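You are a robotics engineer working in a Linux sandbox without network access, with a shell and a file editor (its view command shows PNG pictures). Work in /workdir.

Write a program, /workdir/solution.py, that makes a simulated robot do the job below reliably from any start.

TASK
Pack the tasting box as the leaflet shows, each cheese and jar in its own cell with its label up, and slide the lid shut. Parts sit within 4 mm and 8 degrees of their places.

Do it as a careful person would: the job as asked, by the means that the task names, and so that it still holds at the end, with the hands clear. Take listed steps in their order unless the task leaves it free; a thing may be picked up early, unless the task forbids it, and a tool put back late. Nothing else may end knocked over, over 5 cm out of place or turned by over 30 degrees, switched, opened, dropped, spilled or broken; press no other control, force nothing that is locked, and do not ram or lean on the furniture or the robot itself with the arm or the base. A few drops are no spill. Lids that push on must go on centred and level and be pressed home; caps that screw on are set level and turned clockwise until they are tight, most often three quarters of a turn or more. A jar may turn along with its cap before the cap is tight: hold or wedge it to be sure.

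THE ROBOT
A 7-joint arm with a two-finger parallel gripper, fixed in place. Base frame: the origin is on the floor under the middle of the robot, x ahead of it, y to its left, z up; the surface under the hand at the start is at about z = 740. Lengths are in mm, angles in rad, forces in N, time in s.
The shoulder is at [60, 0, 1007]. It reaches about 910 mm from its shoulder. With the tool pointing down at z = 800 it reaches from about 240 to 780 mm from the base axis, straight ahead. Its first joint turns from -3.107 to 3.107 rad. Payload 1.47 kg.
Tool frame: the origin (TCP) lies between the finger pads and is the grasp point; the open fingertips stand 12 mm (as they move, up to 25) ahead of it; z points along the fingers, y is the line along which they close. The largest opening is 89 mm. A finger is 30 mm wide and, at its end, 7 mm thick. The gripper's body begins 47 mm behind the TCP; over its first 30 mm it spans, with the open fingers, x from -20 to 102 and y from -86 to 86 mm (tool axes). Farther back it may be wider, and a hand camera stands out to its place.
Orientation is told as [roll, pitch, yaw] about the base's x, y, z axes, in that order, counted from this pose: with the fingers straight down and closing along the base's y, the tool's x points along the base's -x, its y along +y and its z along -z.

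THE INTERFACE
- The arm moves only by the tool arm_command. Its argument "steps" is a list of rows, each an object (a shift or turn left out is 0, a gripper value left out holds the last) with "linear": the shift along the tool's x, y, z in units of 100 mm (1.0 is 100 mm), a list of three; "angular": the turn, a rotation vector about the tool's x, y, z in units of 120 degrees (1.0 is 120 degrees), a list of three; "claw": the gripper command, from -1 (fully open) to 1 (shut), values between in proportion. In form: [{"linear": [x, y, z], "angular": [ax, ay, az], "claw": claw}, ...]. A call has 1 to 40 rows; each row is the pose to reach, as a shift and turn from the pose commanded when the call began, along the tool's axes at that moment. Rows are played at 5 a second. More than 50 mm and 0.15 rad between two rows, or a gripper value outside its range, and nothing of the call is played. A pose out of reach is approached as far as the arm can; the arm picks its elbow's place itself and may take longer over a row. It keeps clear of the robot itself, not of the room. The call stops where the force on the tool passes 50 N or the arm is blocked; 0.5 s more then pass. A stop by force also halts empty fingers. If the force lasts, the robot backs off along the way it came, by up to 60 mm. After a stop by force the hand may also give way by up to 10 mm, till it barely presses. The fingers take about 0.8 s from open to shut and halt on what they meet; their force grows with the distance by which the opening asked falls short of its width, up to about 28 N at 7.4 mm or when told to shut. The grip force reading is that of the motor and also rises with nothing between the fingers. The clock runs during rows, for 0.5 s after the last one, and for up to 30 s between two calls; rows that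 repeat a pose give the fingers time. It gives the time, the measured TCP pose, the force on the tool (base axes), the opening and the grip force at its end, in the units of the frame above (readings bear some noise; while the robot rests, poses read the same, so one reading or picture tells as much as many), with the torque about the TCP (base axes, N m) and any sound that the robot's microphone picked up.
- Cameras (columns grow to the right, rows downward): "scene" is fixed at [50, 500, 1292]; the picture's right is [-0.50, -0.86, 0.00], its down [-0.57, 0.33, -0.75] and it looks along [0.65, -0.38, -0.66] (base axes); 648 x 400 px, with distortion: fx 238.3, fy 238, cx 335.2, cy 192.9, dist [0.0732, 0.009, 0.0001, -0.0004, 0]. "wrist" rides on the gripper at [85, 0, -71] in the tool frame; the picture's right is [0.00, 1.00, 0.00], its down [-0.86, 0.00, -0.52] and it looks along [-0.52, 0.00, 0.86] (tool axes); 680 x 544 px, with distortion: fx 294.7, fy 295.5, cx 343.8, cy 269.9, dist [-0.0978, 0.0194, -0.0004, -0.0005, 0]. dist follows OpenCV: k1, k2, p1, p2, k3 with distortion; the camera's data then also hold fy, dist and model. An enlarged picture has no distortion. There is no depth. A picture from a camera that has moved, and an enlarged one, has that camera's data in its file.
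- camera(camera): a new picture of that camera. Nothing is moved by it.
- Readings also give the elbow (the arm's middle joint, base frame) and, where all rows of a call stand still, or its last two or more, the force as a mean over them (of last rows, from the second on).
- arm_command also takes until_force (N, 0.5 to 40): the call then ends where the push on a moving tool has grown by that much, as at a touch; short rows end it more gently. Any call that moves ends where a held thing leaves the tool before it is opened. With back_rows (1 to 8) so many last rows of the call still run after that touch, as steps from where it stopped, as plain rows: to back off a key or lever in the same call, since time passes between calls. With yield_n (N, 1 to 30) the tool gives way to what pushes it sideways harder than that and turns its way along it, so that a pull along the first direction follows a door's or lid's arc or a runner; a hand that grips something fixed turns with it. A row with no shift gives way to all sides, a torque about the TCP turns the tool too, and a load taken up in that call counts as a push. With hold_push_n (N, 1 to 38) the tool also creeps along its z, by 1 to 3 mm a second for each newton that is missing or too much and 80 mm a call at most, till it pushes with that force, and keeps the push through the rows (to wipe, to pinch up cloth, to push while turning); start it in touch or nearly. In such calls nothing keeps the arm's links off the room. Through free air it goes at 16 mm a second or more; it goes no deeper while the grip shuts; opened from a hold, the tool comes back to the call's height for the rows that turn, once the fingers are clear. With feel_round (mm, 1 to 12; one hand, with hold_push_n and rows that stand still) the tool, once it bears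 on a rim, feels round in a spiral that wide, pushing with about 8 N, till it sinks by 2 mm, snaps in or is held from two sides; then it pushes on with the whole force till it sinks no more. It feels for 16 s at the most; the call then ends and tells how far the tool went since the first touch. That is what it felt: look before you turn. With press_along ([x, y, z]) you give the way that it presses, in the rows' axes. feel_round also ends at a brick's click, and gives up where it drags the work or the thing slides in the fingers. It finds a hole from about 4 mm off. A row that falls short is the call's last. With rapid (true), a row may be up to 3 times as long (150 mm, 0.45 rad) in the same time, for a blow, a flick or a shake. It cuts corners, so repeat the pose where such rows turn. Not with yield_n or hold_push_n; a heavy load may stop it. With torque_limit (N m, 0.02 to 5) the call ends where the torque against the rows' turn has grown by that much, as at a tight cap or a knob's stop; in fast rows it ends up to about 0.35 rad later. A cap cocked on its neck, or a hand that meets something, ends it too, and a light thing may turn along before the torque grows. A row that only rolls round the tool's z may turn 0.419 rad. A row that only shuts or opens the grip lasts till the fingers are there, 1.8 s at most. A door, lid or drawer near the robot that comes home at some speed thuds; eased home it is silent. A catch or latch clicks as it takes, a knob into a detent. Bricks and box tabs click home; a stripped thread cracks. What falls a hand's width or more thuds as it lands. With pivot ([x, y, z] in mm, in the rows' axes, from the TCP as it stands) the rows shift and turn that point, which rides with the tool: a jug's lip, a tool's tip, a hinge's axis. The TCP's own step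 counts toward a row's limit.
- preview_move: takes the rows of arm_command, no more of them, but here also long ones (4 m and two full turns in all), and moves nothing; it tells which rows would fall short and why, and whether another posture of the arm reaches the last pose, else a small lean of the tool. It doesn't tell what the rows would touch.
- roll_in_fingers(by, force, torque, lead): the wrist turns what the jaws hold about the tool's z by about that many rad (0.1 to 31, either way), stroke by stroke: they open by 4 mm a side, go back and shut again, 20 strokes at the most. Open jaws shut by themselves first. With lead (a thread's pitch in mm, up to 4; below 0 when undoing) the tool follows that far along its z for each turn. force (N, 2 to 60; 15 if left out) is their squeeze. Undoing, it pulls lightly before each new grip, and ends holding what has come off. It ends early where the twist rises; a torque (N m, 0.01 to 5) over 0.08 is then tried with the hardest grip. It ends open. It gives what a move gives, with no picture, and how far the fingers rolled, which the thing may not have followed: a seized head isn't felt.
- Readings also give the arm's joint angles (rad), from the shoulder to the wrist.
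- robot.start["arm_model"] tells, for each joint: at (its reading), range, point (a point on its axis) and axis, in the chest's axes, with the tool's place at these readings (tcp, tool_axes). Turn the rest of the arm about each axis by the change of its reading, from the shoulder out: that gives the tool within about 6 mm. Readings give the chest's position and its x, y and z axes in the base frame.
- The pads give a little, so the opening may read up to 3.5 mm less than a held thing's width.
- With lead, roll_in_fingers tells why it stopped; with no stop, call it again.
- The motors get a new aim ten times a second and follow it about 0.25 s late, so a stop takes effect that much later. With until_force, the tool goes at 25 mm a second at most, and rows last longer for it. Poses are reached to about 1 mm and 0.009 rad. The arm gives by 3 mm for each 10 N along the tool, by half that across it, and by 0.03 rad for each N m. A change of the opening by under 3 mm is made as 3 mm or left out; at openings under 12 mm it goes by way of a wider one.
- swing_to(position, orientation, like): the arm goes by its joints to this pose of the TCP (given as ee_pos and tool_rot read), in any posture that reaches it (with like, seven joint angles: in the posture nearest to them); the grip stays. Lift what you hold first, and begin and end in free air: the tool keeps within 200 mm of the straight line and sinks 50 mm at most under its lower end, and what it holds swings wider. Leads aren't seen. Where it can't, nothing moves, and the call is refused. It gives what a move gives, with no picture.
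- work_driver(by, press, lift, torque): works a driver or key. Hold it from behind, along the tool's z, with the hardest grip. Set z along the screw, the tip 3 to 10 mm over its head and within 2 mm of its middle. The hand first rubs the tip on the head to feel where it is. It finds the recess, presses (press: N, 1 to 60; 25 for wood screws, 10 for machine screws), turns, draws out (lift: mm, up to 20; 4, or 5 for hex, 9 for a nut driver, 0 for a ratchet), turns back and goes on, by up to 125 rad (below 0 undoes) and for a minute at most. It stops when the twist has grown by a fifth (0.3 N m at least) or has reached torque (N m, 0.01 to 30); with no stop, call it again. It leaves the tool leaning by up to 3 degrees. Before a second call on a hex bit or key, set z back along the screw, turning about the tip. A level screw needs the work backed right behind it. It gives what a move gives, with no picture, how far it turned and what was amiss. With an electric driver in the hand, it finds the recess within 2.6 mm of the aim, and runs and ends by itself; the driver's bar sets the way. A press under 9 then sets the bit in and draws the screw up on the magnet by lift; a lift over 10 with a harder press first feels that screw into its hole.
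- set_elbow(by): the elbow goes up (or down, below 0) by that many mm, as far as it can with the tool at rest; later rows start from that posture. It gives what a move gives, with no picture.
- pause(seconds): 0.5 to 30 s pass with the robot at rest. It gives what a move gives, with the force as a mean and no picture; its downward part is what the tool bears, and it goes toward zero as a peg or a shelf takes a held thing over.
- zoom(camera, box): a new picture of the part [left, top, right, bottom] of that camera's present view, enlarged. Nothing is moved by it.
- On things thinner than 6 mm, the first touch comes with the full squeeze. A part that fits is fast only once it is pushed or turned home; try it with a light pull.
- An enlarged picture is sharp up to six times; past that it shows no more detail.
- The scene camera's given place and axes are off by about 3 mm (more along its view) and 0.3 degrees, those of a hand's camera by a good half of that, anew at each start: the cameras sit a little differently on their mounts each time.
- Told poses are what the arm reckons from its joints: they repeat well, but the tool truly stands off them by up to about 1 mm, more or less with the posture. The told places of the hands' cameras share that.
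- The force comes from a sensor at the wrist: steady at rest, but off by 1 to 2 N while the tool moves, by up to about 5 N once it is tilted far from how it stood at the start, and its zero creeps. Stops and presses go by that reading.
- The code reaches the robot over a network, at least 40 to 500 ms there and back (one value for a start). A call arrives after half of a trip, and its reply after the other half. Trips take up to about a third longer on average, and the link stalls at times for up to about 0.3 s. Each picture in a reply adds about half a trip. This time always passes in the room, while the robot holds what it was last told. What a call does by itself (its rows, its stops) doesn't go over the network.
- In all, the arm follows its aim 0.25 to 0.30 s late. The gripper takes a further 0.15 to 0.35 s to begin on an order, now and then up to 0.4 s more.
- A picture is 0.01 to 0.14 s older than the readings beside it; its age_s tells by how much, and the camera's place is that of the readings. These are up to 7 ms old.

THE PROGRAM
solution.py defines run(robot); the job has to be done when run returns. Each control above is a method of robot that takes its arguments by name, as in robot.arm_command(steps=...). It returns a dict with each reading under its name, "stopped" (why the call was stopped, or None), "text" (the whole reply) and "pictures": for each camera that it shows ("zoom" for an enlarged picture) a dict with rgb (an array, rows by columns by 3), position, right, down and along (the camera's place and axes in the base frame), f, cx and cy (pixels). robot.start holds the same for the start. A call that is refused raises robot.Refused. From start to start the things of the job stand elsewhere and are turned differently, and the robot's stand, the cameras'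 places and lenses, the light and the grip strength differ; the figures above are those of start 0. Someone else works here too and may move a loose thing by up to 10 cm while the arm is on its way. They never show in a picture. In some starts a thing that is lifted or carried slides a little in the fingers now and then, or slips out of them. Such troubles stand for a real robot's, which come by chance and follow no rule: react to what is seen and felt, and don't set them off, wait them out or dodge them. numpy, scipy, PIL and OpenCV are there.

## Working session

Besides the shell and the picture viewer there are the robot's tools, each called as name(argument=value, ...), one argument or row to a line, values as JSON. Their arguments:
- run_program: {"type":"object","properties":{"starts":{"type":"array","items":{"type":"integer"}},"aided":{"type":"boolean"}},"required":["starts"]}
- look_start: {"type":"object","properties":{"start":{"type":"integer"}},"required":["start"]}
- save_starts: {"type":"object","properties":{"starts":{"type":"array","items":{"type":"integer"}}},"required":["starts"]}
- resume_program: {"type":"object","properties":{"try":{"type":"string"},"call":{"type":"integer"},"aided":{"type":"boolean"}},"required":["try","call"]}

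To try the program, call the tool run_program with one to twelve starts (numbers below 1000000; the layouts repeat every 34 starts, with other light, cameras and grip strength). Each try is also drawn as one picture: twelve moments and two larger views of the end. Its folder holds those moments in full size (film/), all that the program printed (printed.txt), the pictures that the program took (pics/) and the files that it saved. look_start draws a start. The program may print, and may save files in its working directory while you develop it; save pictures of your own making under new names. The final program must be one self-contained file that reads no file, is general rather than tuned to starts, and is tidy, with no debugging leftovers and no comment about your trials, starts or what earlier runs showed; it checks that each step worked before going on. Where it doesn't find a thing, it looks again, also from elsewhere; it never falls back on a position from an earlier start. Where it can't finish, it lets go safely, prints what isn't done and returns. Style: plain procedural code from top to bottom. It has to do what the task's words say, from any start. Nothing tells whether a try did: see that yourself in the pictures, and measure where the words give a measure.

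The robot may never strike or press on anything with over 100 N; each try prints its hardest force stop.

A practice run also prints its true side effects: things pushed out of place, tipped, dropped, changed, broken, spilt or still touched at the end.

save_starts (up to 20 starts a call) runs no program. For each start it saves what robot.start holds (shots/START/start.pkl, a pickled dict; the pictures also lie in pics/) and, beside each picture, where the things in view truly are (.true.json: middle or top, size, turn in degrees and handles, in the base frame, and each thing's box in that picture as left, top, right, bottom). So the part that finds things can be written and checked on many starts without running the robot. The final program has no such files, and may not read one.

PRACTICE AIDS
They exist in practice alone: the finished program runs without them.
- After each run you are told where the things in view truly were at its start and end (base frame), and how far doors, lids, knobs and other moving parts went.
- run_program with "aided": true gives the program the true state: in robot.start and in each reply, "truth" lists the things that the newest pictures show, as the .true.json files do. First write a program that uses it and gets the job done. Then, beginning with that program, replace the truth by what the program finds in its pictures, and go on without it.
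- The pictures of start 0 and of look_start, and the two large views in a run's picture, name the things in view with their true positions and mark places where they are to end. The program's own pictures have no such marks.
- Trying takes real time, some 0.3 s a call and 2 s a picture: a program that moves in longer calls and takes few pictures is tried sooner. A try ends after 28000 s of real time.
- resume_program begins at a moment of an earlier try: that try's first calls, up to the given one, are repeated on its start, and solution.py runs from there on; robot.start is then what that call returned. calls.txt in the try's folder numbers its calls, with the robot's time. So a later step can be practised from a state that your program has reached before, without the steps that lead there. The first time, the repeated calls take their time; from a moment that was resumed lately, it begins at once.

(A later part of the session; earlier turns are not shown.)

```bash
cd /workdir && cat dev/parts/e_take.py dev/parts/f_box.py
```

```text
# ---------------------------------------------------------------- choosing a grasp

def grip_width(name):
    if name in GOODS:
        return FLATS if "cheese" in name else 43.6
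    return {"box": 8.0, "lid": 16.0}.get(name, 4.0)


def approach_opening(name, width):
    if name in DIVIDERS and fallen(name, world[name]):
        return max(width + 10, 28)
    return width + (6 if in_box(name) else 16)


def hold_at(tips, width, lean=0.0):
    """The tool pose that has the fingertips at this pose; a lean above 0 lifts the camera."""
    return tips @ turn(y=lean) @ DOWN @ shift(z=-finger_tip(width))


def round_yaws(name):
    """The directions from which a cheese or jar can be gripped."""
    top = world[name][:3, 2]
    if abs(top[2]) < 0.97:
        return np.arctan2(top[1], top[0]) + np.array([0, np.pi])
    if "cheese" in name and top[2] > 0:
        return yaw_of(world[name]) + np.arange(8) * np.pi / 4 + np.pi / 8
    return yaw_of(world["box"]) + np.arange(24) * np.pi / 12


def round_grasps(name, leans, yaws, depth=4.0):
    """Grasps of a cheese or jar with the fingertips so far past its middle."""
    seats = [inv(world[name]) @ flat_pose(*middle_of(name, world[name]), yaw) for yaw in yaws]
    return [hold_at(seat @ shift(-depth * np.sin(lean), 0, -depth * np.cos(lean)), grip_width(name), lean)
            for lean in leans for seat in seats]


def grasps(name, leans=np.arange(0, 0.9, 0.1)):
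    """The usual ways to hold a thing: tool poses in its own frame."""
    if name in GOODS:
        return round_grasps(name, leans, round_yaws(name))
    if name == "lid":
        seats, level, rise = [flat_pose(HANDLE_X, 0, 0, yaw) for yaw in (np.pi / 2, -np.pi / 2)], 6.5, 16
    elif name == "box":
        walls = [shift(x, y) for x in (0, -60, 60) for y in (66, -66)] + [flat_pose(-96, 0, 0, np.pi / 2)]
        seats, level, rise = [wall @ turn(z=yaw) for wall in walls for yaw in (0, np.pi)], 50.5, 16
    else:
        seats, level, rise = [turn(z=yaw) @ shift(x) for yaw in (np.pi / 2, -np.pi / 2) for x in (22, -22)], 16.0, 10
    return [hold_at(seat @ shift(z=level + rise * abs(np.sin(lean))), grip_width(name), lean)
            for lean in leans for seat in seats]


def hand_tilt(pose):
    return tilt_of(pose @ DOWN)


def same_spot(a, b):
    """Whether two tool poses put the fingertips in the same places."""
    return apart(a @ shift(z=22), b @ shift(z=22)) < 2.8 and abs(a[:3, 1] @ b[:3, 1]) > 0.995


def best_grasp(name, holds, width=None, least=-1.0, suits=lambda hold: True):
    """The most upright of these grasps that is within reach and has room for the fingers; None if none has."""
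    points = hand_points(approach_opening(name, width or grip_width(name)))
    best, hollow = (-np.inf, None), name == "box" or in_box(name)
    for hold in sorted(holds, key=lambda hold: hand_tilt(world[name] @ hold)):
        pose = world[name] @ hold
        if hand_tilt(pose) > 1.2 or 36 - 100 * hand_tilt(pose) < best[0]:
            break
        if min(reach_margin(pose), reach_margin(raised(pose, 60))) < 0 or apply(pose, points)[:, 2].min() < TABLE:
            continue
        if any(same_spot(pose, other) for other in rig["blocked"]):
            continue
        room = min(clearance(apply(pose @ shift(z=-back), points), [name], hollow) for back in (0, 12, 25, 50, 110))
        score = 3 * min(room, 12) - 100 * hand_tilt(pose) - 60 * (not suits(hold)) - 2 * abs(polar(pose)[3])
        if room > least and score > best[0]:
            best = (score, hold)
    return best[1]


def first_found(options):
    return next((option for option in options if option is not None), None)


# ---------------------------------------------------------------- taking hold and letting go

def lies_as(name, pose):
    """Whether a thing lies as in this pose, but for the spin of a round one."""
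    turned = np.linalg.norm(pose[:3, 2] - world[name][:3, 2]) if name in GOODS else angle_between(pose, world[name])
    return np.linalg.norm(middle_of(name, pose) - middle_of(name, world[name])) < 4 and turned < 0.1


def look_before_grasp(name, hold):
    """Measure a thing from over its grasp; gives whether it is about where the grasp was planned."""
    planned, pics = world[name], []
    for height in {"box": (140,), "lid": (170, 70)}.get(name, (100,)):
        goal = world[name] @ hold
        if hand_tilt(goal) > 0.9:
            goal = upright(*goal[:3, 3], split_lean(goal)[1])
        view = above(goal @ shift(z=-height), 0)
        travel(view)
        open_wide()
        pics.append(photo_of(name))
        if not spot(name, pics):
            find_again(name)
            if not lies_as(name, planned):
                return False
            put(name, shift(*middle_of(name, world[name]) - middle_of(name, planned)) @ planned)
            travel(view)  # it is there, and only shows badly from here
        if apart(planned, world[name]) > 15 or angle_between(planned, world[name]) > 0.2:
            return False
    return True


def still_between_fingers(name):
    pics = without([photo()], rig["packed"] if name == "box" else [])
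    pose, quality = fit(pics, name, world[name], freedom_at(name, world[name]), (6, 3, 1.5))
    note(f"between {name} q {quality:.2f}", inv(world[name]) @ pose) if quality < 0.5 or apart(pose, world[name]) > 3 else 0
    return quality > 0.3 and apart(pose, world[name]) < 5


def reach_down(name, hold, wide):
    """Come down round a thing with open fingers; gives whether they got there."""
    goal = world[name] @ hold
    near = goal @ shift(z=-46 if in_box(name) or hand_tilt(goal) > 0.9 else -28)
    if hand_tilt(goal) > 0.9:
        grip(wide)
        travel(near)
    line(near, 20, 3, width=wide)
    settle(near)
    if line(goal, 5, until_force=5) and apart(tool(), goal) > 2:
        rig["blocked"].append(goal)
        return False
    return True


def back_off():
    route([tool() @ shift(z=-30), above(tool() @ shift(z=-30), 50)], 15)


def take(name, plan, width=None):
    """Grip a thing with the grasp that plan() gives, again if it has moved; gives False if there is no grasp."""
    width = width or grip_width(name)
    for attempt in range(10):
        hold = plan()
        if hold is None:
            return False
        note(f"take {name} {polar(world[name] @ hold).round(2).tolist()}")
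        if not look_before_grasp(name, hold):
            continue
        wide = approach_opening(name, width)
        if reach_down(name, hold, wide) and (attempt > 2 or fallen(name, world[name]) or still_between_fingers(name)):
            grip(width - 7.5 if width > 20 else 0)
            if abs(opening() - width) < (5 if width > 20 else 2.2):
                if name in GOODS:
                    grip(min(opening() - 2.2, width - 1.5))  # firm enough; a harder squeeze would flip it if it slipped
                off = inv(world[name] @ hold) @ tool()  # the pads square the thing up, except along their faces
                hold = hold @ shift(off[0, 3], 0, off[2, 3]) @ turn(y=rotvec(off)[1])
                rig.update({"held": name, "in hand": inv(hold), "aim": tool(), "blocked": []})
                return True
            note("bad grip")
            rig["blocked"].append(world[name] @ hold)
            grip(wide)
        note(f"missed {name}")
        back_off()
    return False


def lift(by):
    """Raise what has been gripped; gives whether it is still held."""
    route([raised(rig["aim"], 4), raised(rig["aim"], 10), raised(rig["aim"], 30), above(rig["aim"], by)], 14, 0)
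    return still_held()


def still_held():
    """Whether the fingers still hold their thing; if not, it is taken to lie below them."""
    name = rig["held"]
    if name and (opening() < 1.8 or rig["now"]["finger_force"] < 1.5):
        note(f"LOST {name}", tool() @ rig["in hand"])
        world[name], rig["held"] = flat_pose(*held_pose()[:2, 3], TABLE, yaw_of(held_pose())), None
        rig["lost"].add(name)
    return rig["held"] is not None


def tool_for(pose):
    """The tool pose that puts the held thing at this pose."""
    return pose @ inv(rig["in hand"])


def held_pose():
    return tool() @ rig["in hand"]


def let_go(rests_at, rise=70):
    """Open the fingers a little and draw the hand up and away."""
    name, rig["held"], width = rig["held"], None, opening()
    put(name, rests_at)
    if "cheese" in name and in_box(name):
        grip(width + 1)  # it slides to the floor between the pads
    grip(width + (10 if name not in GOODS else 6 if in_box(name) else 14))
    clear = raised(rig["aim"], 15) @ shift(z=-18)
    route([raised(rig["aim"], 4), clear, above(clear, rise - 33)], 14, 2)


def set_down(place):
    """Carry the held thing to a place and lower it till it rests; gives whether it was let go there."""
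    goal = tool_for(place)
    travel(raised(goal, 56))
    if still_held():
        line(raised(goal, 16), 12, 0)
        line(raised(goal, -3), 3, until_force=3)
    if not still_held():
        return False
    note("set down", inv(place) @ held_pose())
    let_go(place)
    return True


def table_places(name, attitude):
    """Poses of the held thing in this attitude on bare spots of the table, the nearest and handiest first."""
    room, shape = room_map(name), SHAPES[name]
    points = apply(attitude, outer_points(name))
    attitude = shift(*-points.mean(0)[:2], -points[:, 2].min()) @ attitude
    spots = np.dstack([room[0], np.full(room[0].shape[:2], TABLE)])[::6, ::6].reshape(-1, 3)
    radius = np.hypot(*(spots[:, :2] - SHOULDER[:2]).T)
    free = room_at(room, spots) - np.hypot(*shape["hull"][1:4:2])
    cost = np.linalg.norm(spots - held_pose()[:3, 3], axis=1) - 4 * np.minimum(free, 40)
    for k in np.argsort(cost):
        if free[k] > 15 and 320 < radius[k] < 650:
            places = [flat_pose(*spots[k], yaw) @ attitude for yaw in np.arange(24) * np.pi / 12]
            outward = unit(spots[k, :2] - SHOULDER[:2])
            yield from sorted(places, key=lambda pose: -pose[:2, 2] @ outward if abs(pose[2, 2]) < 0.7
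                              else abs(polar(tool_for(pose))[3]))[:9]


def set_on_table(attitude=np.eye(4)):
    """Put the held thing down where the hand can take it again; goods that aren't upright yet need room for that."""
    name, points = rig["held"], hand_points(opening() + 14)
    for place in itertools.islice(table_places(name, attitude), 4000):
        poses = [tool_for(place), raised(tool_for(place), 60)]
        if name in GOODS and fallen(name, place):
            top = place[:2, 2] if abs(place[2, 2]) < 0.7 else place[:2, 3] - SHOULDER[:2]
            tips = flat_pose(*middle_of(name, place), np.arctan2(-top[1], -top[0]))
            poses.append(hold_at(tips, grip_width(name), RIGHTING_LEAN))
        if all(reach_margin(pose) > 10 and clearance(apply(pose, points), [name]) > 12 for pose in poses):
            set_down(place)
            if tilt_of(place) > 0.1:
                rig["lost"].add(name)
            return
    raise RuntimeError(f"there is no room to set down the {name}")


def pressing_pose(name):
    """A tool pose that puts the shut fingertips on top of a flat thing, as near its middle as the arm can reach."""
    spots = [(x, 0, 5) for x in (0, -30, 30, -60)] + [(HANDLE_X, y, HANDLE[5]) for y in (0, 35, -35)]
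    if name in DIVIDERS:
        spots = [(2 * np.sign(world[name][2, 0]), y, 15) for y in (0, 35, -35)]
    for point, lean in itertools.product(apply(world[name], spots), np.arange(0, 0.65, 0.1)):
        bearing = polar(shift(*point) @ DOWN)[1]
        pose = hold_at(flat_pose(*point[:2], point[2] + 16 * np.sin(lean), bearing + np.pi), 0, lean)
        if (min(reach_margin(raised(pose, height)) for height in (-15, 40)) > 0
                and clearance(apply(pose, hand_points(0)), [name]) > 0):
            return pose
    raise RuntimeError(f"there is no way to grip the {name}")


def press_and_draw(pose, step):
    """Press the shut fingertips on what lies under this tool pose, and draw it along by friction."""
    grip(0)
    travel(raised(pose, 40))
    settle(raised(pose, 25))
    line(raised(pose, -15), 5, until_force=3)
    note("pressing", inv(pose) @ tool())
    if tool()[2, 3] < pose[2, 3] + 5:
        pace = min(np.linalg.norm(step) / 5, 5)
        line(rig["aim"], rest=4, hold_push_n=6, press_along=(-tool()[2, :3]).tolist())
        line(shift(*step) @ rig["aim"], pace, hold_push_n=6, press_along=(-tool()[2, :3]).tolist())
        note("drawn", inv(pose) @ tool())
    rig["aim"] = tool()
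    line(above(tool(), 70), 15)


def draw_aside(name):
    """Press on the lid or a divider that can't be gripped where it lies, and draw it to a freer, handier spot."""
    look_round([name])
    pose, room = pressing_pose(name), room_map(name)
    table = cv2.convexHull(room[0][room[1] > 25].astype(np.float32))
    outline = apply(world[name], surface_points(SHAPES[name]["hull"], 16))

    def merit(step):
        half, moved = np.vstack([outline + step / 3, outline + step * 2 / 3]), outline + step
        inside = cv2.pointPolygonTest(table, moved.mean(0)[:2].tolist(), True)
        handle = apply(world[name], (HANDLE_X * (name == "lid"), 0, 0)) + step
        return (2 * min(inside, 40) + 8 * min(clearance(np.vstack([half, moved]), [name]), 5)
                + 2 * min(room_at(room, moved).min(), 50) - 300 * np.mean(room_at(room, half) == 0)
                - max(abs(polar(shift(*handle) @ DOWN)[0] - 480), 100) - 0.2 * np.linalg.norm(step))

    steps = np.vstack([circle(length, 0, 36) for length in (40, 80, 120)])
    if outline[:, 2].max() > TABLE + (22 if name == "lid" else 6):  # what it lies on may come along
        steps = [step for step in steps[:72]
                 if np.linalg.norm(step) < 41 or name == "lid" and step @ world[name][:3, 0] < -56]
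    step = max(steps, key=merit)
    note(f"draw {step.round()} {polar(pose).round(2)}")
    press_and_draw(pose, step)
    world[name] = shift(*step) @ world[name]
    find_again(name)


# ---------------------------------------------------------------- making room round the box

def stances(name):
    """The two ways for the upright hand to stand over a part's place, seen from the place.

    At a corner cell the fingers close across its diagonal and stand off towards the middle of the box.
    """
    if "cheese" not in name:
        return [turn(z=yaw) for yaw in (np.pi / 2, -np.pi / 2)]
    inward = np.arctan2(*-np.sign(PLAN[name][::-1]))
    return [turn(z=inward) @ shift(OFF_CENTRE) @ turn(z=flip) for flip in (0, np.pi)]


def spare(poses):
    """How much room the hand has to spare at these poses, against its reach and the leaflet."""
    reach = min(reach_margin(pose) for pose in poses)
    if reach < 0:
        return reach
    points = hand_points(60)
    return min(reach, min(gap_to("leaflet", apply(pose, points)).min() for pose in poses) - 6)


def cell_spare(box, name, stance):
    return spare([box @ shift(*PLAN[name], z) @ stance @ DOWN for z in (60, 140)])


def best_stance(name):
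    return max(stances(name), key=lambda stance: min(cell_spare(world["box"], name, stance), 20)
               - abs(polar(world["box"] @ stance @ DOWN)[3]))


def runway_spare(box, yaw):
    """The same for the way of the lid's handle, from outside to shut."""
    stations = (290, 12, 80), (290, 12, 115), (190, 0, 80), (85, 0, 80), (60, 0, 150)
    poses = [box @ upright(*station, yaw) for station in stations]
    lid = apply(box, surface_points((-125, 300, -80, 85, 50, 90), 30))
    return min(spare(poses), gap_to("leaflet", lid).min() + 10)


def box_suits(box, for_lid, margin):
    if for_lid:
        return any(runway_spare(box, yaw) > margin for yaw in (np.pi / 2, -np.pi / 2))
    return all(any(cell_spare(box, name, stance) > margin for stance in stances(name)) for name in reversed(PLAN))


def plan_drag(room, for_lid, margin):
    """The least move over bare table that brings the box to a suitable place: a grasp and its poses on the way."""
    start, rim = world["box"], surface_points((-100, 100, -70, 70, 0, 0), 9)
    rim = rim[(np.abs(rim[:, 0]) == 100) | (np.abs(rim[:, 1]) == 70)]
    holds = [hold for hold in grasps("box", [0]) if spare([start @ hold, raised(start @ hold, 40)]) > 0]
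    moves = itertools.product(range(-320, 321, 20), range(-320, 321, 20), np.radians(range(-180, 181, 10)))
    for x, y, yaw in sorted(moves, key=lambda move: np.hypot(*move[:2]) + 110 * abs(move[2])):
        goal = nudged(start, (x, y, 0, 0, 0, yaw))
        if room_at(room, apply(goal, rim)).min() < 12 or not box_suits(goal, for_lid, margin):
            continue
        for corner in (0.5, 0.5), (1, 0), (0, 1):
            shares = np.vstack([np.linspace((0, 0), corner, 30), np.linspace(corner, (1, 1), 30)])
            way = [nudged(start, (a * x, a * y, 0, 0, 0, b * yaw)) for a, b in shares]
            if all(room_at(room, apply(pose, rim)).min() > 4 for pose in way):
                for hold in holds:
                    if spare([pose @ hold for pose in way[::-3]]) > 0:
                        return hold, way[::-3][::-1]
    return None


def make_room(for_lid):
    """Draw the box along the table by a wall, if the arm can't reach its cells or slide its lid where it stands."""
    for _ in range(4):
        if box_suits(world["box"], for_lid, 4):
            return
        look_round(["box"])
        rig["survey"] += without([view_box()], ["box"])
        room, start = room_map("box"), world["box"]
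        plan = plan_drag(room, for_lid, 25) or plan_drag(room, for_lid, 8)
        if plan is None:
            break
        hold, way = plan
        note("drag", inv(start) @ way[-1])
        if not take("box", lambda: hold):
            break
        if apart(start, world["box"]) < 8:
            route([raised(tool_for(pose), 0.7) for pose in way], 8, 2)
        let_go(flat_pose(*held_pose()[:2, 3], TABLE, yaw_of(held_pose())))
        view_box()
    if not box_suits(world["box"], for_lid, 0):
        raise RuntimeError("the box can't be brought to where there is room to work")
```

```bash
cd /workdir && cat dev/parts/g_pack.py dev/parts/z_run.py
```

```text
# ---------------------------------------------------------------- packing

def place_of(name):
    return world["box"] @ shift(*PLAN[name], FLOOR)


def seat_yaw(name):
    """The held part's yaw in the box that leaves the hand the most room."""
    if name in DIVIDERS:
        points = hand_points(14)
        seats = {yaw: tool_for(place_of(name) @ turn(z=yaw)) for yaw in (0, np.pi)}
        return max(seats, key=lambda yaw: min(spare([seats[yaw], raised(seats[yaw], 75)]), 20)
                   + 3 * min(gap_to("box", apply(seats[yaw], points), True).min(), 2) - abs(polar(seats[yaw])[3]))
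    stance = best_stance(name)
    if "cheese" in name:
        stance = min(stances(name), key=lambda stance: abs(inv(stance @ DOWN)[0, 3] - rig["in hand"][0, 3]))
    return yaw_of(stance) - split_lean(inv(rig["in hand"]))[1]


def box_stands(pic):
    """Measure the box; gives whether it is still where it was."""
    before = world["box"]
    return spot("box", [pic]) and apart(before, world["box"]) < 5 and angle_between(before, world["box"]) < 0.05


def hover(name):
    """Bring the held part over its place; gives its yaw in the box, or None if it has to be fetched anew."""
    for _ in range(5):
        yaw = seat_yaw(name)
        goal = tool_for(raised(place_of(name), 78) @ turn(z=yaw))
        if spare([goal, raised(goal, -78)]) < -8:
            break
        travel(goal)
        if not still_held():
            return None
        if box_stands(photo()):
            return yaw
        view_box()
        if not still_held():
            return None
    set_on_table()
    return None


def height_in_box():
    return held_pose()[2, 3] - TABLE - FLOOR


def lower_divider(name, yaw, attempt):
    """Askew between the walls, then straight and down into its slot; gives whether it got far enough to let go.

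    As it straightens it centres the loose box on itself, so only the slot's place along the box has to be aimed at.
    """
    seat = place_of(name) @ turn(z=yaw)
    settle(tool_for(seat @ flat_pose(0, 0, 70, 0.42)))
    if line(tool_for(seat @ flat_pose(0, 0, 44, 0.42)), 5, 0, until_force=4):
        return False
    line(tool_for(raised(seat, 42)), 4)
    if not spot("box", [photo()]):
        return False
    aside = (0, 1.3, -1.3)[attempt % 3]
    seat = place_of(name) @ shift(aside, (inv(place_of(name)) @ held_pose())[1, 3]) @ turn(z=yaw)
    settle(tool_for(raised(seat, 41)))
    line(tool_for(raised(seat, -1.5)), 3, until_force=8)
    note("divider down", inv(place_of(name)) @ held_pose())
    return still_held() and height_in_box() < 27


def lower_goods(name, yaw):
    """Down to the floor of its cell, or till the fingertips reach the dividers; gives whether it may be let go.

    A cheese then slides the last bit down between the opening pads.
    """
    seat = place_of(name) @ turn(z=yaw)
    tips = apply(tool_for(seat), (0, 0, finger_tip(opening())))[2] - TABLE
    height = max(WEB_TOP + 0.8 - tips, -0.3)
    settle(tool_for(raised(seat, 68)))
    line(tool_for(raised(seat, height)), 5, until_force=4)
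    note("goods down", inv(place_of(name)) @ held_pose())
    return still_held() and height_in_box() < height + 12


def press_divider(name, yaw):
    """Press a divider home with the fingertips; gives whether it ends level with the long one."""
    top = world["box"] @ upright(*PLAN[name], WEB_TOP + finger_tip(0), yaw)
    line(raised(top, 45), 15, 3, width=0)
    line(raised(top, -3), 4, until_force=12)
    note("pressed", inv(top) @ tool())
    level = tool()[2, 3] < top[2, 3] + 1.5
    line(raised(top, 75), 15, 2, width=40)
    return level


def deliver(name):
    """Put the held part in its place, or back on the table if it won't go in."""
    for attempt in range(6 if name in DIVIDERS else 2):
        yaw = hover(name)
        if yaw is None:
            return
        if lower_divider(name, yaw, attempt) if name in DIVIDERS else lower_goods(name, yaw):
            proud, hand_yaw = height_in_box() > 1.5, split_lean(inv(world["box"]) @ tool())[1]
            let_go(place_of(name) @ turn(z=yaw), 60 if name in GOODS else 85)
            if name in DIVIDERS and proud and not press_divider(name, hand_yaw):
                rig["lost"].add(name)
            return
        if not still_held():
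            return
        line(raised(rig["aim"], max(78 - height_in_box(), 0)), 8)
    if still_held():
        set_on_table()


def misplaced_by(name, pic):
    """How far a part sits from its place, as a share of what is allowed; infinite if it doesn't show there."""
    start = place_of(name) @ turn(z=yaw_of(inv(world["box"]) @ world[name]))
    starts = [start @ turn(z=yaw) for yaw in ((0, 0.12, -0.12) if name in DIVIDERS else (0,))]
    pics = without([pic], set(rig["packed"]) & set(GOODS) if name in DIVIDERS else [])
    pose, quality = best_of(fit(pics, name, start, freedom_at(name, start)) for start in starts)
    off = inv(place_of(name)) @ pose
    note(f"sits {name} q {quality:.2f}", off)
    if quality < 0.45:
        return np.inf
    world[name] = pose
    if name in GOODS:
        return np.hypot(*off[:2, 3]) / 4
    return max(abs(off[0, 3]) / 4, abs(wrap(2 * yaw_of(off))) / np.radians(16))


def tipping(name):
    """How a divider that lies flat on a wall tips as slanting fingers close on its faces."""
    up = np.round(world[name][2, 0]) * (abs(world[name][2, 0]) > 0.98)
    return shift(-2 * up, 0, 11) @ turn(y=0.44 * up) @ shift(2 * up, 0, -11)


def face_grasp(name):
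    if tilt_of(tipping(name)) > 0:
        return best_grasp(name, [tipping(name) @ shift(z=4) @ hold for hold in grasps(name, [0])])
    return first_found(best_grasp(name, [shift(z=less) @ hold for hold in grasps(name)]) for less in (0, 6))


def span(name):
    """The width of a fallen divider seen from above."""
    rise = abs(world[name][2, 2])
    return DIVIDER[5] * np.sqrt(1 - rise ** 2) + grip_width(name) * rise


def edge_grasp(name):
    """A grasp of a fallen divider across its width: well round an end that juts out, else level with its lower side."""
    pose, width = world[name], span(name)
    depth = min(15 * abs(pose[2, 2]) + 2 * abs(pose[2, 0]), 8) - 0.6
    yaws = np.arctan2(pose[1, 1], pose[0, 1]) + np.array([0, np.pi])

    def holds(along, deeper):
        x, y, z = apply(pose, (0, along, 15))
        return [inv(pose) @ hold_at(flat_pose(x, y, z - depth - deeper + 16 * abs(np.sin(lean)), yaw), width, lean)
                for yaw in yaws for lean in (0, 0.15, -0.15, 0.3, -0.3)]

    spots = [holds(68, 3) + holds(-68, 3), holds(0, 0), holds(48, 0) + holds(-48, 0), holds(25, 0) + holds(-25, 0)]
    return first_found(best_grasp(name, choice, width) for choice in spots)


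def lay_on_wall(name):
    """Lay a divider that is held by its edges on a wall of the box, its top edge outward, to take it by its faces."""
    lying = shift(z=RIM + 2) @ turn(x=-np.pi / 2) @ turn(z=np.sign(rig["in hand"][2, 0]) * np.pi / 2) @ shift(z=-15)
    walls = [turn(z=yaw) @ shift(x, 66) for yaw in (0, np.pi) for x in (0, 35, -35)]
    walls.append(turn(z=np.pi / 2) @ shift(0, 96))

    def merit(wall):
        place = world[name] = world["box"] @ wall @ lying
        hold = face_grasp(name)
        if hold is None:
            return -np.inf
        room = min(spare([tool_for(place), place @ hold]), polar(place @ hold @ shift(z=-300))[0] - 220)
        return min(room, 40) - 0.05 * apart(place, tool())

    wall = max(walls, key=merit)
    travel(tool_for(raised(world["box"] @ wall @ lying, 70)))
    if still_held() and box_stands(photo()):
        set_down(world["box"] @ wall @ lying)
    elif still_held():
        view_box()
        if still_held():
            set_on_table(held_pose())


def packing_grasp(name):
    """The grasp with which a part goes into the box; goods are held square by their tops."""
    if name in DIVIDERS:
        return face_grasp(name)
    if fallen(name, world[name]):
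        return None
    level = 33.5 if "jar" in name else WEB_TOP - FLOOR + 0.8 if in_box(name) else 28.0
    yaws = np.arange(8) * np.pi / 4 + np.pi / 8 if "cheese" in name else round_yaws(name) - yaw_of(world[name])
    along = -inv(best_stance(name))[0, 3]

    def grasp(offsets, least):
        seats = [turn(z=yaw) @ shift(offset, 0, level) for yaw in yaws for offset in offsets]
        return best_grasp(name, [hold_at(seat, grip_width(name)) for seat in seats], least=least)

    choices = [([along], 0.5)]
    if in_box(name):  # near a wall the fingers have to stand farther off
        choices += [([far, -far], 0.5) for far in (9, 13, 16)] + [([16, -16], -2)]
    return first_found(grasp(*choice) for choice in choices)


def righting_grasp(name):
    """A grasp of a fallen cheese or jar from which a turn of the wrist brings its top end up."""
    yaws = [yaw for yaw in round_yaws(name) if world[name][:2, 2] @ (np.cos(yaw), np.sin(yaw)) < 0.5]
    return best_grasp(name, round_grasps(name, [RIGHTING_LEAN], yaws)) if fallen(name, world[name]) else None


def draw_in_cell(name, to):
    """Draw a cheese or jar over the floor of its cell, till its middle is at this x and y in the box."""
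    middle = apply(inv(world["box"]), middle_of(name, world[name]))
    top = 2 * middle[2] - FLOOR + finger_tip(0)
    step = apply(world["box"], (*to, middle[2])) - middle_of(name, world[name])
    quarters = np.abs(to - middle[:2]).argmax() + np.array([0, 2, 1, 3])  # the pads lie lengthwise, against tipping
    ways = [[world["box"] @ upright(*end, top, yaw) for end in (middle[:2], to)] for yaw in quarters * np.pi / 2]
    press_and_draw(max(ways, key=lambda way: min(spare(way), 3))[0], step)
    open_wide()
    world[name] = shift(*step) @ world[name]


def draw_from_wall(name):
    """Make room for a finger between the box's wall and the end of a cheese or jar that lies in a cell."""
    middle = apply(inv(world["box"]), middle_of(name, world[name]))[:2]
    along = np.abs(inv(world["box"])[:2, :3] @ world[name][:3, 2]).argmax()
    limit = (92, 62)[along] - 20 - GOODS[name][2] / 2
    if abs(middle[along]) < limit + 1.5:
        raise RuntimeError(f"there is no way to grip the {name}")
    middle[along] = (limit - 13) * np.sign(middle[along])  # it rocks before it slides
    draw_in_cell(name, middle)
    rig["lost"].add(name)


def take_anyhow(name):
    """Grip a cheese or jar round its middle, else by its ends if it lies, else just by its upper part."""
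    for depth, across in itertools.product((4, -8.5, -12, -15), (0, np.pi / 2)):
        if across and abs(world[name][2, 2]) > 0.3:
            continue
        width, leans = GOODS[name][2] if across else grip_width(name), np.arange(-0.4, 0.9, 0.1)

        def plan():
            return best_grasp(name, round_grasps(name, leans, round_yaws(name) + across, depth), width)

        if take(name, plan, width):
            return True
    return False


def turn_up_divider(name):
    """Bring a fallen divider a step on: from leaning to flat on the table, and from there onto a wall of the box."""
    other = DIVIDERS[1]
    if name != other and not in_box(name) and not fallen(other, world[other]) and face_grasp(other) is not None:
        world[name], world[other] = world[other], world[name]  # they are alike; the standing one may be in the way
        return
    rise = abs(world[name][2, 2])
    if not take(name, lambda: edge_grasp(name), span(name)):
        draw_aside(name)
    elif lift(90):
        if rise < 0.15:
            lay_on_wall(name)
        else:
            set_on_table(held_pose() @ turn(y=0.6 * (rise > 0.9)))


def turn_up_goods(name):
    """Bring a cheese or jar that can't be gripped for packing into a better lie or to a better spot."""
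    righting = take(name, lambda: righting_grasp(name))
    if not righting and not take_anyhow(name):
        if not in_box(name):
            raise RuntimeError(f"there is no way to grip the {name}")
        draw_from_wall(name)
        return
    attitude = tool() @ turn(y=RIGHTING_TURN * righting) @ rig["in hand"]
    if lift(76 if in_box(name) else 58):
        set_on_table(attitude)


def fetch(name):
    """Lift a part for packing; gives False if it first had to be turned over or moved."""
    if take(name, lambda: packing_grasp(name)):
        if name in DIVIDERS:
            rig["in hand"] = rig["in hand"] @ tipping(name)
        return lift(76 if in_box(name) else 58)
    look_round([])
    if packing_grasp(name) is None:
        (turn_up_divider if name in DIVIDERS else turn_up_goods)(name)
    return False


def at_place(name):
    off = inv(place_of(name)) @ world[name]
    return np.hypot(*off[:2, 3]) < 12 and abs(off[2, 3]) < 2 and tilt_of(off) < 0.07


def sits_off(name):
    """Find out where a part has got to; gives how far that is from its place, as a share of what is allowed."""
    if at_place(name) and name not in rig["lost"]:
        pic = photo()
        error = misplaced_by(name, pic) if spot("box", [pic]) else np.inf
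        if error > 0.7:
            error = misplaced_by(name, view_box())
        if error < np.inf:
            return error
        rig["lost"].add(name)
    if name in rig["lost"]:
        find_again(name)
    if not in_box(name):
        return np.inf
    pic = view_box()
    return misplaced_by(name, pic) if at_place(name) else np.inf


def straighten(name):
    """Push a divider that has been knocked askew square again, from a cell into which it juts.

    The fingers do it if such a cell is empty, else the part that stands in it.
    """
    askew = wrap(2 * yaw_of(inv(world["box"]) @ world[name]))
    for y in CELL_Y, -CELL_Y:
        side = -np.sign(y * askew)
        stations = [(PLAN[name][0] + side * off, y, z + finger_tip(0)) for off, z in ((28, 100), (28, 29), (9.7, 29))]
        ways = [[world["box"] @ upright(*station, yaw) for station in stations] for yaw in (np.pi / 2, -np.pi / 2)]
        over, beside, against = max(ways, key=spare)
        if spare([over, against]) > 0 and clearance(apply(beside, hand_points(0)), ["box", *DIVIDERS]) > 2:
            grip(0)
            travel(over)
            if not line(beside, 5, until_force=4):
                route([against, against, beside], 3)
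            line(over, 15)
            grip(FULL_OPEN)
            return
    for part in [part for part in rig["packed"] if part in GOODS]:
        off, y = PLAN[part][0] - PLAN[name][0], PLAN[part][1]
        if abs(off) < CELL_X and off * y * askew < 0:
            for x in PLAN[name][0] + np.sign(off) * (GOODS[part][1] + 1.5), PLAN[part][0]:
                if misplaced_by(part, view_box()) < np.inf:
                    draw_in_cell(part, (x, y))
            return


def errors_of(names):
    """How far packed parts sit from their places; what is in doubt is looked at from other sides too.

    A divider that doesn't show between the goods round it can't have left its slot.
    """
    pic = view_box()
    errors = {name: misplaced_by(name, pic) for name in names}
    for pose in sorted(views_all_round("box", 215), key=lambda pose: abs(angle_between(pose, tool()) - np.pi / 2))[:2]:
        doubtful = [name for name in names if errors[name] > 0.7]
        if doubtful:
            travel(pose)
            pic = photo_of("box")
            spot("box", [pic])
            errors.update({name: min(errors[name], misplaced_by(name, pic)) for name in doubtful})
    return {name: error for name, error in errors.items() if name in GOODS or error < np.inf}


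def square_dividers():
    for name, error in errors_of(DIVIDERS).items():
        if error > 0.6:
            straighten(name)


def pack(name):
    """Put one part in its place and see that it sits there."""
    for attempt in range(14):
        if not in_box(name):
            make_room(False)
        if name in GOODS and at_place(name) and attempt % 4 < 3:
            draw_in_cell(name, PLAN[name])
        elif fetch(name):
            deliver(name)
        done = sits_off(name) < (0.7 if attempt < 3 else 0.9)
        if done:
            rig["packed"].append(name)
        if attempt > 0 and name in GOODS and (done or not in_box(name)):
            square_dividers()
        if done:
            return
    raise RuntimeError(f"the {name} doesn't stay in its place")


def put_right():
    """Set right whatever has been pushed out of place; gives the parts that still don't sit right."""
    for _ in range(3):
        amiss = [name for name, error in errors_of(PLAN).items() if error > 0.75]
        if not amiss:
            return []
        for name in amiss:
            if name in DIVIDERS:
                straighten(name)
                continue
            rig["packed"].remove(name)
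            if sits_off(name) > 0.7:
                pack(name)
            else:
                rig["packed"].append(name)
    return [name for name, error in errors_of(PLAN).items() if error > 1]


# ---------------------------------------------------------------- the job

def begin(robot):
    rig.clear()
    world.clear()
    rig.update(robot=robot, now=robot.start, lens=robot.start["pictures"]["wrist"])
    rig.update(held=None, packed=[], lost=set(), blocked=[], jams=0)
    rig.update({"aim": tool(), "mount": inv(tool()) @ told_camera(rig["lens"]), "mount error": np.eye(4)})
    line(raised(tool(), max(TABLE + 410 - tool()[2, 3], 0)), 40, 0)


def stand_clear():
    """Set down whatever is held and raise the hand."""
    if rig["held"] not in (None, "box"):
        try:
            set_on_table(held_pose())
        except RuntimeError:
            line(raised(tool(), -250), 5, until_force=3)
    if still_held():
        let_go(held_pose())
    line(above(tool(), max(TABLE + 260 - tool()[2, 3], 0)), 25)


def run(robot):
    begin(robot)
    amiss, shut = [], False
    try:
        missing = look_round(["box", "leaflet", "lid", *PLAN])
        if missing:
            raise RuntimeError("not to be seen: " + ", ".join(missing))
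        calibrate()
        for name in PLAN:
            pack(name)
        amiss = put_right()
        shut_lid()
        shut = True
    except (RuntimeError, robot.Refused) as trouble:
        print(f"Stopped: {trouble}.")
    stand_clear()
    undone = [f"the {name} is not in its place" for name in PLAN if name in amiss or name not in rig["packed"]]
    undone += [] if shut else ["the lid is not shut"]
    print("Not done: " + "; ".join(undone) + "." if undone else "The box is packed and shut.")
```

```bash
cd /workdir && cat dev/parts/d_look.py
```

```text
# ---------------------------------------------------------------- looking

def photo():
    return prepare(call("camera", camera="wrist")["pictures"]["wrist"], opening())


def photo_of(name):
    """A wrist picture, enlarged to take in a thing and a margin round it."""
    lens = rig["lens"]
    local = apply(inv(tool() @ rig["mount"]) @ world[name], corners(grown(SHAPES[name]["hull"], 12)))
    ideal = (local[:, :2] / np.maximum(local[:, 2:], 10)).clip(-1.4, 1.4)
    bent = ideal * (1 + lens["dist"][0] * np.sum(ideal ** 2, axis=1, keepdims=True))
    pixels, size = bent * lens["f"] + (lens["cx"], lens["cy"]), np.array(lens["rgb"].shape[1::-1])
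    half = max(np.max(np.ptp(pixels, axis=0) / size) * 0.5 + 0.02, 0.1) * size
    if half[0] > 0.42 * size[0]:
        return photo()
    middle = np.clip((pixels.min(0) + pixels.max(0)) / 2, half, size - half)
    box = [int(round(v)) for v in (*(middle - half), *(middle + half))]
    return prepare(call("zoom", camera="wrist", box=box)["pictures"]["zoom"], opening())


def survey_view(bearing, radius):
    travel(from_polar([radius, bearing, 1200, 0, 0, -0.49]))
    return without([photo()], [rig["held"]])[0]


def table_from(pics, bearing, way):
    """How plainly the pictures show table within reach, at this bearing or a little farther on."""
    grid = np.array([[from_polar([r, bearing + b * way, 0, 0, 0, 0])[:2, 3] for r in range(350, 800, 15)]
                     for b in np.linspace(-0.05, 0.4, 18)])
    return mean_map(pics, grid, "table", 0, 0.28).reshape(3, -1).mean(1).max()


def survey(attempt=0):
    """Pictures from high above, over all of the table that the arm can reach; each attempt looks from elsewhere."""
    first, radius = polar(tool())[1] + 0.27 * attempt, 370 + 40 * attempt
    pics = [survey_view(first, radius)]
    for way in 1, -1:
        bearing = first + 0.55 * way
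        while abs(bearing) < 2.6 and table_from(pics, bearing, way) > 0.25 - 0.1 * attempt:
            pics.append(survey_view(bearing, radius))
            bearing += 0.55 * way
    return pics


def table_middle(pics):
    grid = map_grid(SHOULDER, 900)[::8, ::8]
    table = grid[mean_map(pics, grid, "table", 0) > 0.5]
    if len(table) == 0:
        raise RuntimeError("no table is in sight")
    return table.mean(0)


def look_round(needed):
    """Find anew whatever lies on the table, from other places too if need be; gives the needed things not seen."""
    for attempt in range(3):
        pics, found = survey(attempt), []
        rig["survey"] = without(pics, ["box"])
        for name in sorted(["box", "leaflet", "lid", *PLAN], key=lambda name: name in rig["lost"]):
            if name in rig["packed"] or name in world and in_box(name) and name not in rig["lost"]:
                continue
            pose, quality, rest = None, 0.0, without(pics, found + rig["packed"])
            if name in world and name not in rig["lost"]:
                pose, quality = fit(rest, name, world[name], freedom_at(name, world[name]))
            if quality < 0.55:
                pose, quality = best_of([(pose, quality), find(rest, name, table_middle(pics), 750)])
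            note(f"found {name} {quality:.2f}", pose) if quality < 0.45 else 0
            if quality > (0.27 if name in needed else 0.5):
                found.append(name)
                put(name, pose)
        missing = [name for name in needed if name not in found]
        if not missing:
            break
    return missing


def put(name, pose):
    """Note where a thing is; what has been packed goes along with the box."""
    if name == "box":
        for part in rig["packed"]:
            world[part] = pose @ inv(world["box"]) @ world[part]
    world[name] = pose


def in_box(name):
    return name != "box" and gap_to("box", middle_of(name, world[name])) < 0


def on_rim():
    lid = inv(world["box"]) @ world["lid"]
    return rig["held"] != "lid" and np.hypot(*lid[:2, 3]) < 70 and abs(lid[2, 3] - RIM) < 4 and tilt_of(lid) < 0.04


def in_grooves(pose):
    """Judged by the handle, which hangs a little low while the lid is far out."""
    lid = inv(world["box"]) @ pose
    x, y, z = apply(lid, (HANDLE_X, 0, 0))
    return 80 < x < 270 and abs(y) < 6 and -10 < z - SILL < 5 and abs(yaw_of(lid)) < 0.08 and tilt_of(lid) < 0.2


def slid(pics, name):
    """A long thing's pose and how well it fits, if it may be off along its length, which its long edges don't show."""
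    half = np.array(SHAPES[name]["hull"][1:4:2])
    steps = np.arange(-1.7, 1.7, 12 / half.max())[:, None] * half * (half == half.max())
    return best_of(fit(pics, name, world[name] @ shift(*step), freedom_at(name, world[name])) for step in steps)


def lid_in_box(pics):
    """The lid's pose and how well its handle fits, if that shows in line with the grooves."""
    pose, quality = best_of(fit(pics, "handle", world["box"] @ shift(x, 0, SILL), ON_TABLE) for x in range(4, 160, 12))
    x, y, _ = apply(inv(world["box"]) @ pose, (HANDLE_X, 0, 0))
    note(f"lid q {quality:.2f}", inv(world["box"]) @ pose)
    if quality < 0.4 or abs(y) > 3 or angle_between(pose, world["box"]) > 0.05:
        return None, 0.0
    return world["box"] @ shift(x - HANDLE_X, 0, SILL), quality


def spot(name, pics):
    """Measure a thing in these pictures; gives whether they show it about where it was."""
    tumbled = name in GOODS and fallen(name, world[name])
    if name == "box":
        pics = without(pics, [*rig["packed"], rig["held"], "lid" if on_rim() else None])
    if tumbled:
        pose, quality = fit_fallen(pics, name, [world[name]])
    else:
        pose, quality = fit(pics, name, world[name], freedom_at(name, world[name]))
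    if "cheese" in name and not tumbled:
        pose = along_stripe(pics[-1], pose)
    if name not in GOODS and 0.3 < quality < (0.85 if name in DIVIDERS else 0.62):
        other = slid(pics, name)
        note(f"slid {name} {quality:.2f} -> {other[1]:.2f} by {apart(pose, other[0]):.0f}")
        pose, quality = other if other[1] > quality + 0.12 else (pose, quality)
    note(f"spot {name} q {quality:.2f} moved {apart(pose, world[name]):.1f}", pose) if quality < 0.6 or apart(pose, world[name]) > 2.5 else 0
    seen = quality > (0.36 if tumbled else 0.45)
    if seen:
        put(name, pose)
    return seen


def search_nearby(name, height):
    """Look round a thing's last place, in the box as well; gives its likeliest pose and how well that fits."""
    pics, middle = look_about(name, height), middle_of(name, world[name])[:2]
    others = set(world) - {name}
    if name == "box":
        return find(without(pics, others - set(rig["packed"])), name, middle, 300)
    clear = pics if name == "lid" else without(pics, ["lid"])
    if gap_to("box", middle_of(name, world[name])) < 100 and not spot("box", clear):
        pose, quality = find(clear, "box", world["box"][:2, 3], 240)
        note(f"box nearby q {quality:.2f}", pose)
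        if quality > 0.45:
            put("box", pose)
    pose, quality = lid_in_box(pics) if name == "lid" else (None, 0.0)
    if quality > 0.5:
        return pose, quality
    if name in GOODS:
        fits = [find(without(pics, others), name, middle, 300)]
        if fits[0][1] < 0.7:
            fits.append(find_in_box(without(pics, others & set(GOODS)), name))
        if best_of(fits)[1] < 0.6:
            fits.append(find_perched(without(pics, others - {"lid"}), name, middle, 300))
    else:
        beneath = {"box", *(rig["packed"] if name == "lid" else [])}
        fits = [find_plate(without(pics, others - beneath), name, middle)]
    pose, quality = best_of(fits)
    note(f"nearby {name} q {quality:.2f}", pose)
    return (None, 0.0) if pose is None else (rested(name, pose), quality)


def find_again(name):
    """Look for a thing that isn't where it was: nearby first, then all over the table."""
    rig["lost"].add(name)
    pose, quality = search_nearby(name, 210)
    if quality < 0.5:
        look_round([name])
        pose, quality = best_of([(pose, quality), search_nearby(name, 240)])
    if quality < 0.3:
        raise RuntimeError(f"the {name} is not to be seen")
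    put(name, pose)
    rig["lost"].discard(name)
    rig["blocked"] = []


def views_of(name, height):
    """Poses above a thing, or leaning towards it if it is far, that the arm can take; the last joint's turn rising."""
    radius, bearing = polar(shift(*middle_of(name, world[name])) @ DOWN)[:2]
    lean = np.arctan(max(radius - 620, 0) / height)
    poses = [from_polar([np.clip(radius, 280, 620), bearing, TABLE + height, twist, 0, -lean])
             for twist in np.linspace(-2.4, 2.4, 13)]
    clear = [pose for pose in poses if clearance(apply(pose, hand_points(FULL_OPEN))) > 25]
    return clear or views_of(name, height + 40)


def views_all_round(name, height):
    poses = views_of(name, height)
    poses = [poses[k] for k in np.unique(np.linspace(0, len(poses) - 1, 4).round().astype(int))]
    return poses[::-1] if polar(tool())[3] > 0 else poses


def look_about(name, height):
    """Pictures from several sides of the place where a thing was last."""
    pics = []
    for pose in views_all_round(name, height):
        travel(pose)
        open_wide()
        pics.append(photo())
    return without(pics, [rig["held"]])


def view_box():
    """Measure the box from above, finding it again if need be. Gives the picture."""
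    for _ in range(5):
        travel(min(views_of("box", 215), key=lambda pose: angle_between(pose, tool())))
        before, pic = world["box"], photo_of("box")
        if not spot("box", [pic]):
            find_again("box")
        elif apart(before, world["box"]) < 8:
            return pic
    raise RuntimeError("the box can't be measured")


def check_open_end(pic):
    """Turn the box's frame round if the picture shows its low end at the other side."""
    ways = [fit([pic], "box", world["box"] @ turn(z=flip), LOOSE, (4, 2, 1.2))[1] for flip in (0, np.pi)]
    note(f"ends {ways[0]:.2f} {ways[1]:.2f}") if ways[0] < ways[1] + 0.08 else 0
    if ways[1] > ways[0]:
        world["box"] = world["box"] @ turn(z=np.pi)


def sight_box_all_round():
    """The box's corners as the camera sees them from four sides; None if it was lost from sight meanwhile."""
    check_open_end(view_box())
    sightings = []
    for pose in views_all_round("box", 250):
        travel(pose)
        pic = photo_of("box")
        free, quality = fit([pic], "box", world["box"], LOOSE, (*ROUGH, 1.2))
        if quality < 0.45:
            return None
        sightings.append((pic["told"], apply(inv(eye(pic)) @ free, corners(SHAPES["box"]["hull"]))))
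    return sightings


def calibrate():
    """Learn how the wrist camera really sits on its mount. If the sightings disagree, the box has been moved."""
    def errors(x, sightings):
        mount, box = nudged(np.eye(4), x[:6]), nudged(world["box"], x[6:])
        target = apply(box, corners(SHAPES["box"]["hull"]))
        misses = [(apply(told @ mount, seen) - target).ravel() for told, seen in sightings]
        return np.concatenate([*misses, x / [1.5, 1.5, 1.5, 0.002, 0.002, 0.002, 9, 9, 0.2, 0.002, 0.002, 0.1]])

    for scatter in 0.7, 0.9, 1.2, 2:
        sightings = sight_box_all_round()
        if sightings is None:
            continue
        world["box"][2, 3] = TABLE
        result = least_squares(errors, np.zeros(12), x_scale=[1, 1, 1, 0.01, 0.01, 0.01] * 2, args=[sightings])
        note(f"calibrated {result.x[:6].round(4).tolist()} rms {np.std(result.fun[:-12]):.2f} n {len(sightings)}")
        if np.std(result.fun[:-12]) < scatter:
            rig["mount error"] = nudged(np.eye(4), result.x[:6])
            world["box"] = nudged(world["box"], result.x[6:] * (1, 1, 0, 0, 0, 1))
            return
    raise RuntimeError("the box can't be measured from all sides")


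def room_map(mover):
    """A grid over the table and each cell's distance from all that is neither bare table nor the thing to be moved."""
    grid = map_grid(world["box"][:2, 3], 660)
    points = np.dstack([grid, np.full(grid.shape[:2], TABLE + 10)])
    maps = class_maps(rig["survey"], grid, "table", 0)
    bare = np.nan_to_num(maps).max(0) > 0.3
    bare |= ~np.isfinite(maps).any(0) & (gap_to("box", points) < 80)
    bare |= gap_to(mover, points) < 10
    bare = cv2.morphologyEx(cv2.medianBlur(bare.astype(np.uint8), 3), cv2.MORPH_OPEN, np.ones((7, 7), np.uint8))
    for name in set(world) - {mover, *rig["packed"]}:
        bare[(gap_to(name, points) < 2) & (gap_to(mover, points) > 9)] = 0  # it may be drawn away from what it touches
    return grid, cv2.distanceTransform(np.pad(bare, 1), cv2.DIST_L2, 5)[1:-1, 1:-1] * CELL


def room_at(room, points):
    grid, distances = room
    cells = ((points[..., :2] - grid[0, 0]) / CELL).round().astype(int).clip(0, len(grid) - 1)
    return distances[cells[..., 1], cells[..., 0]]
```

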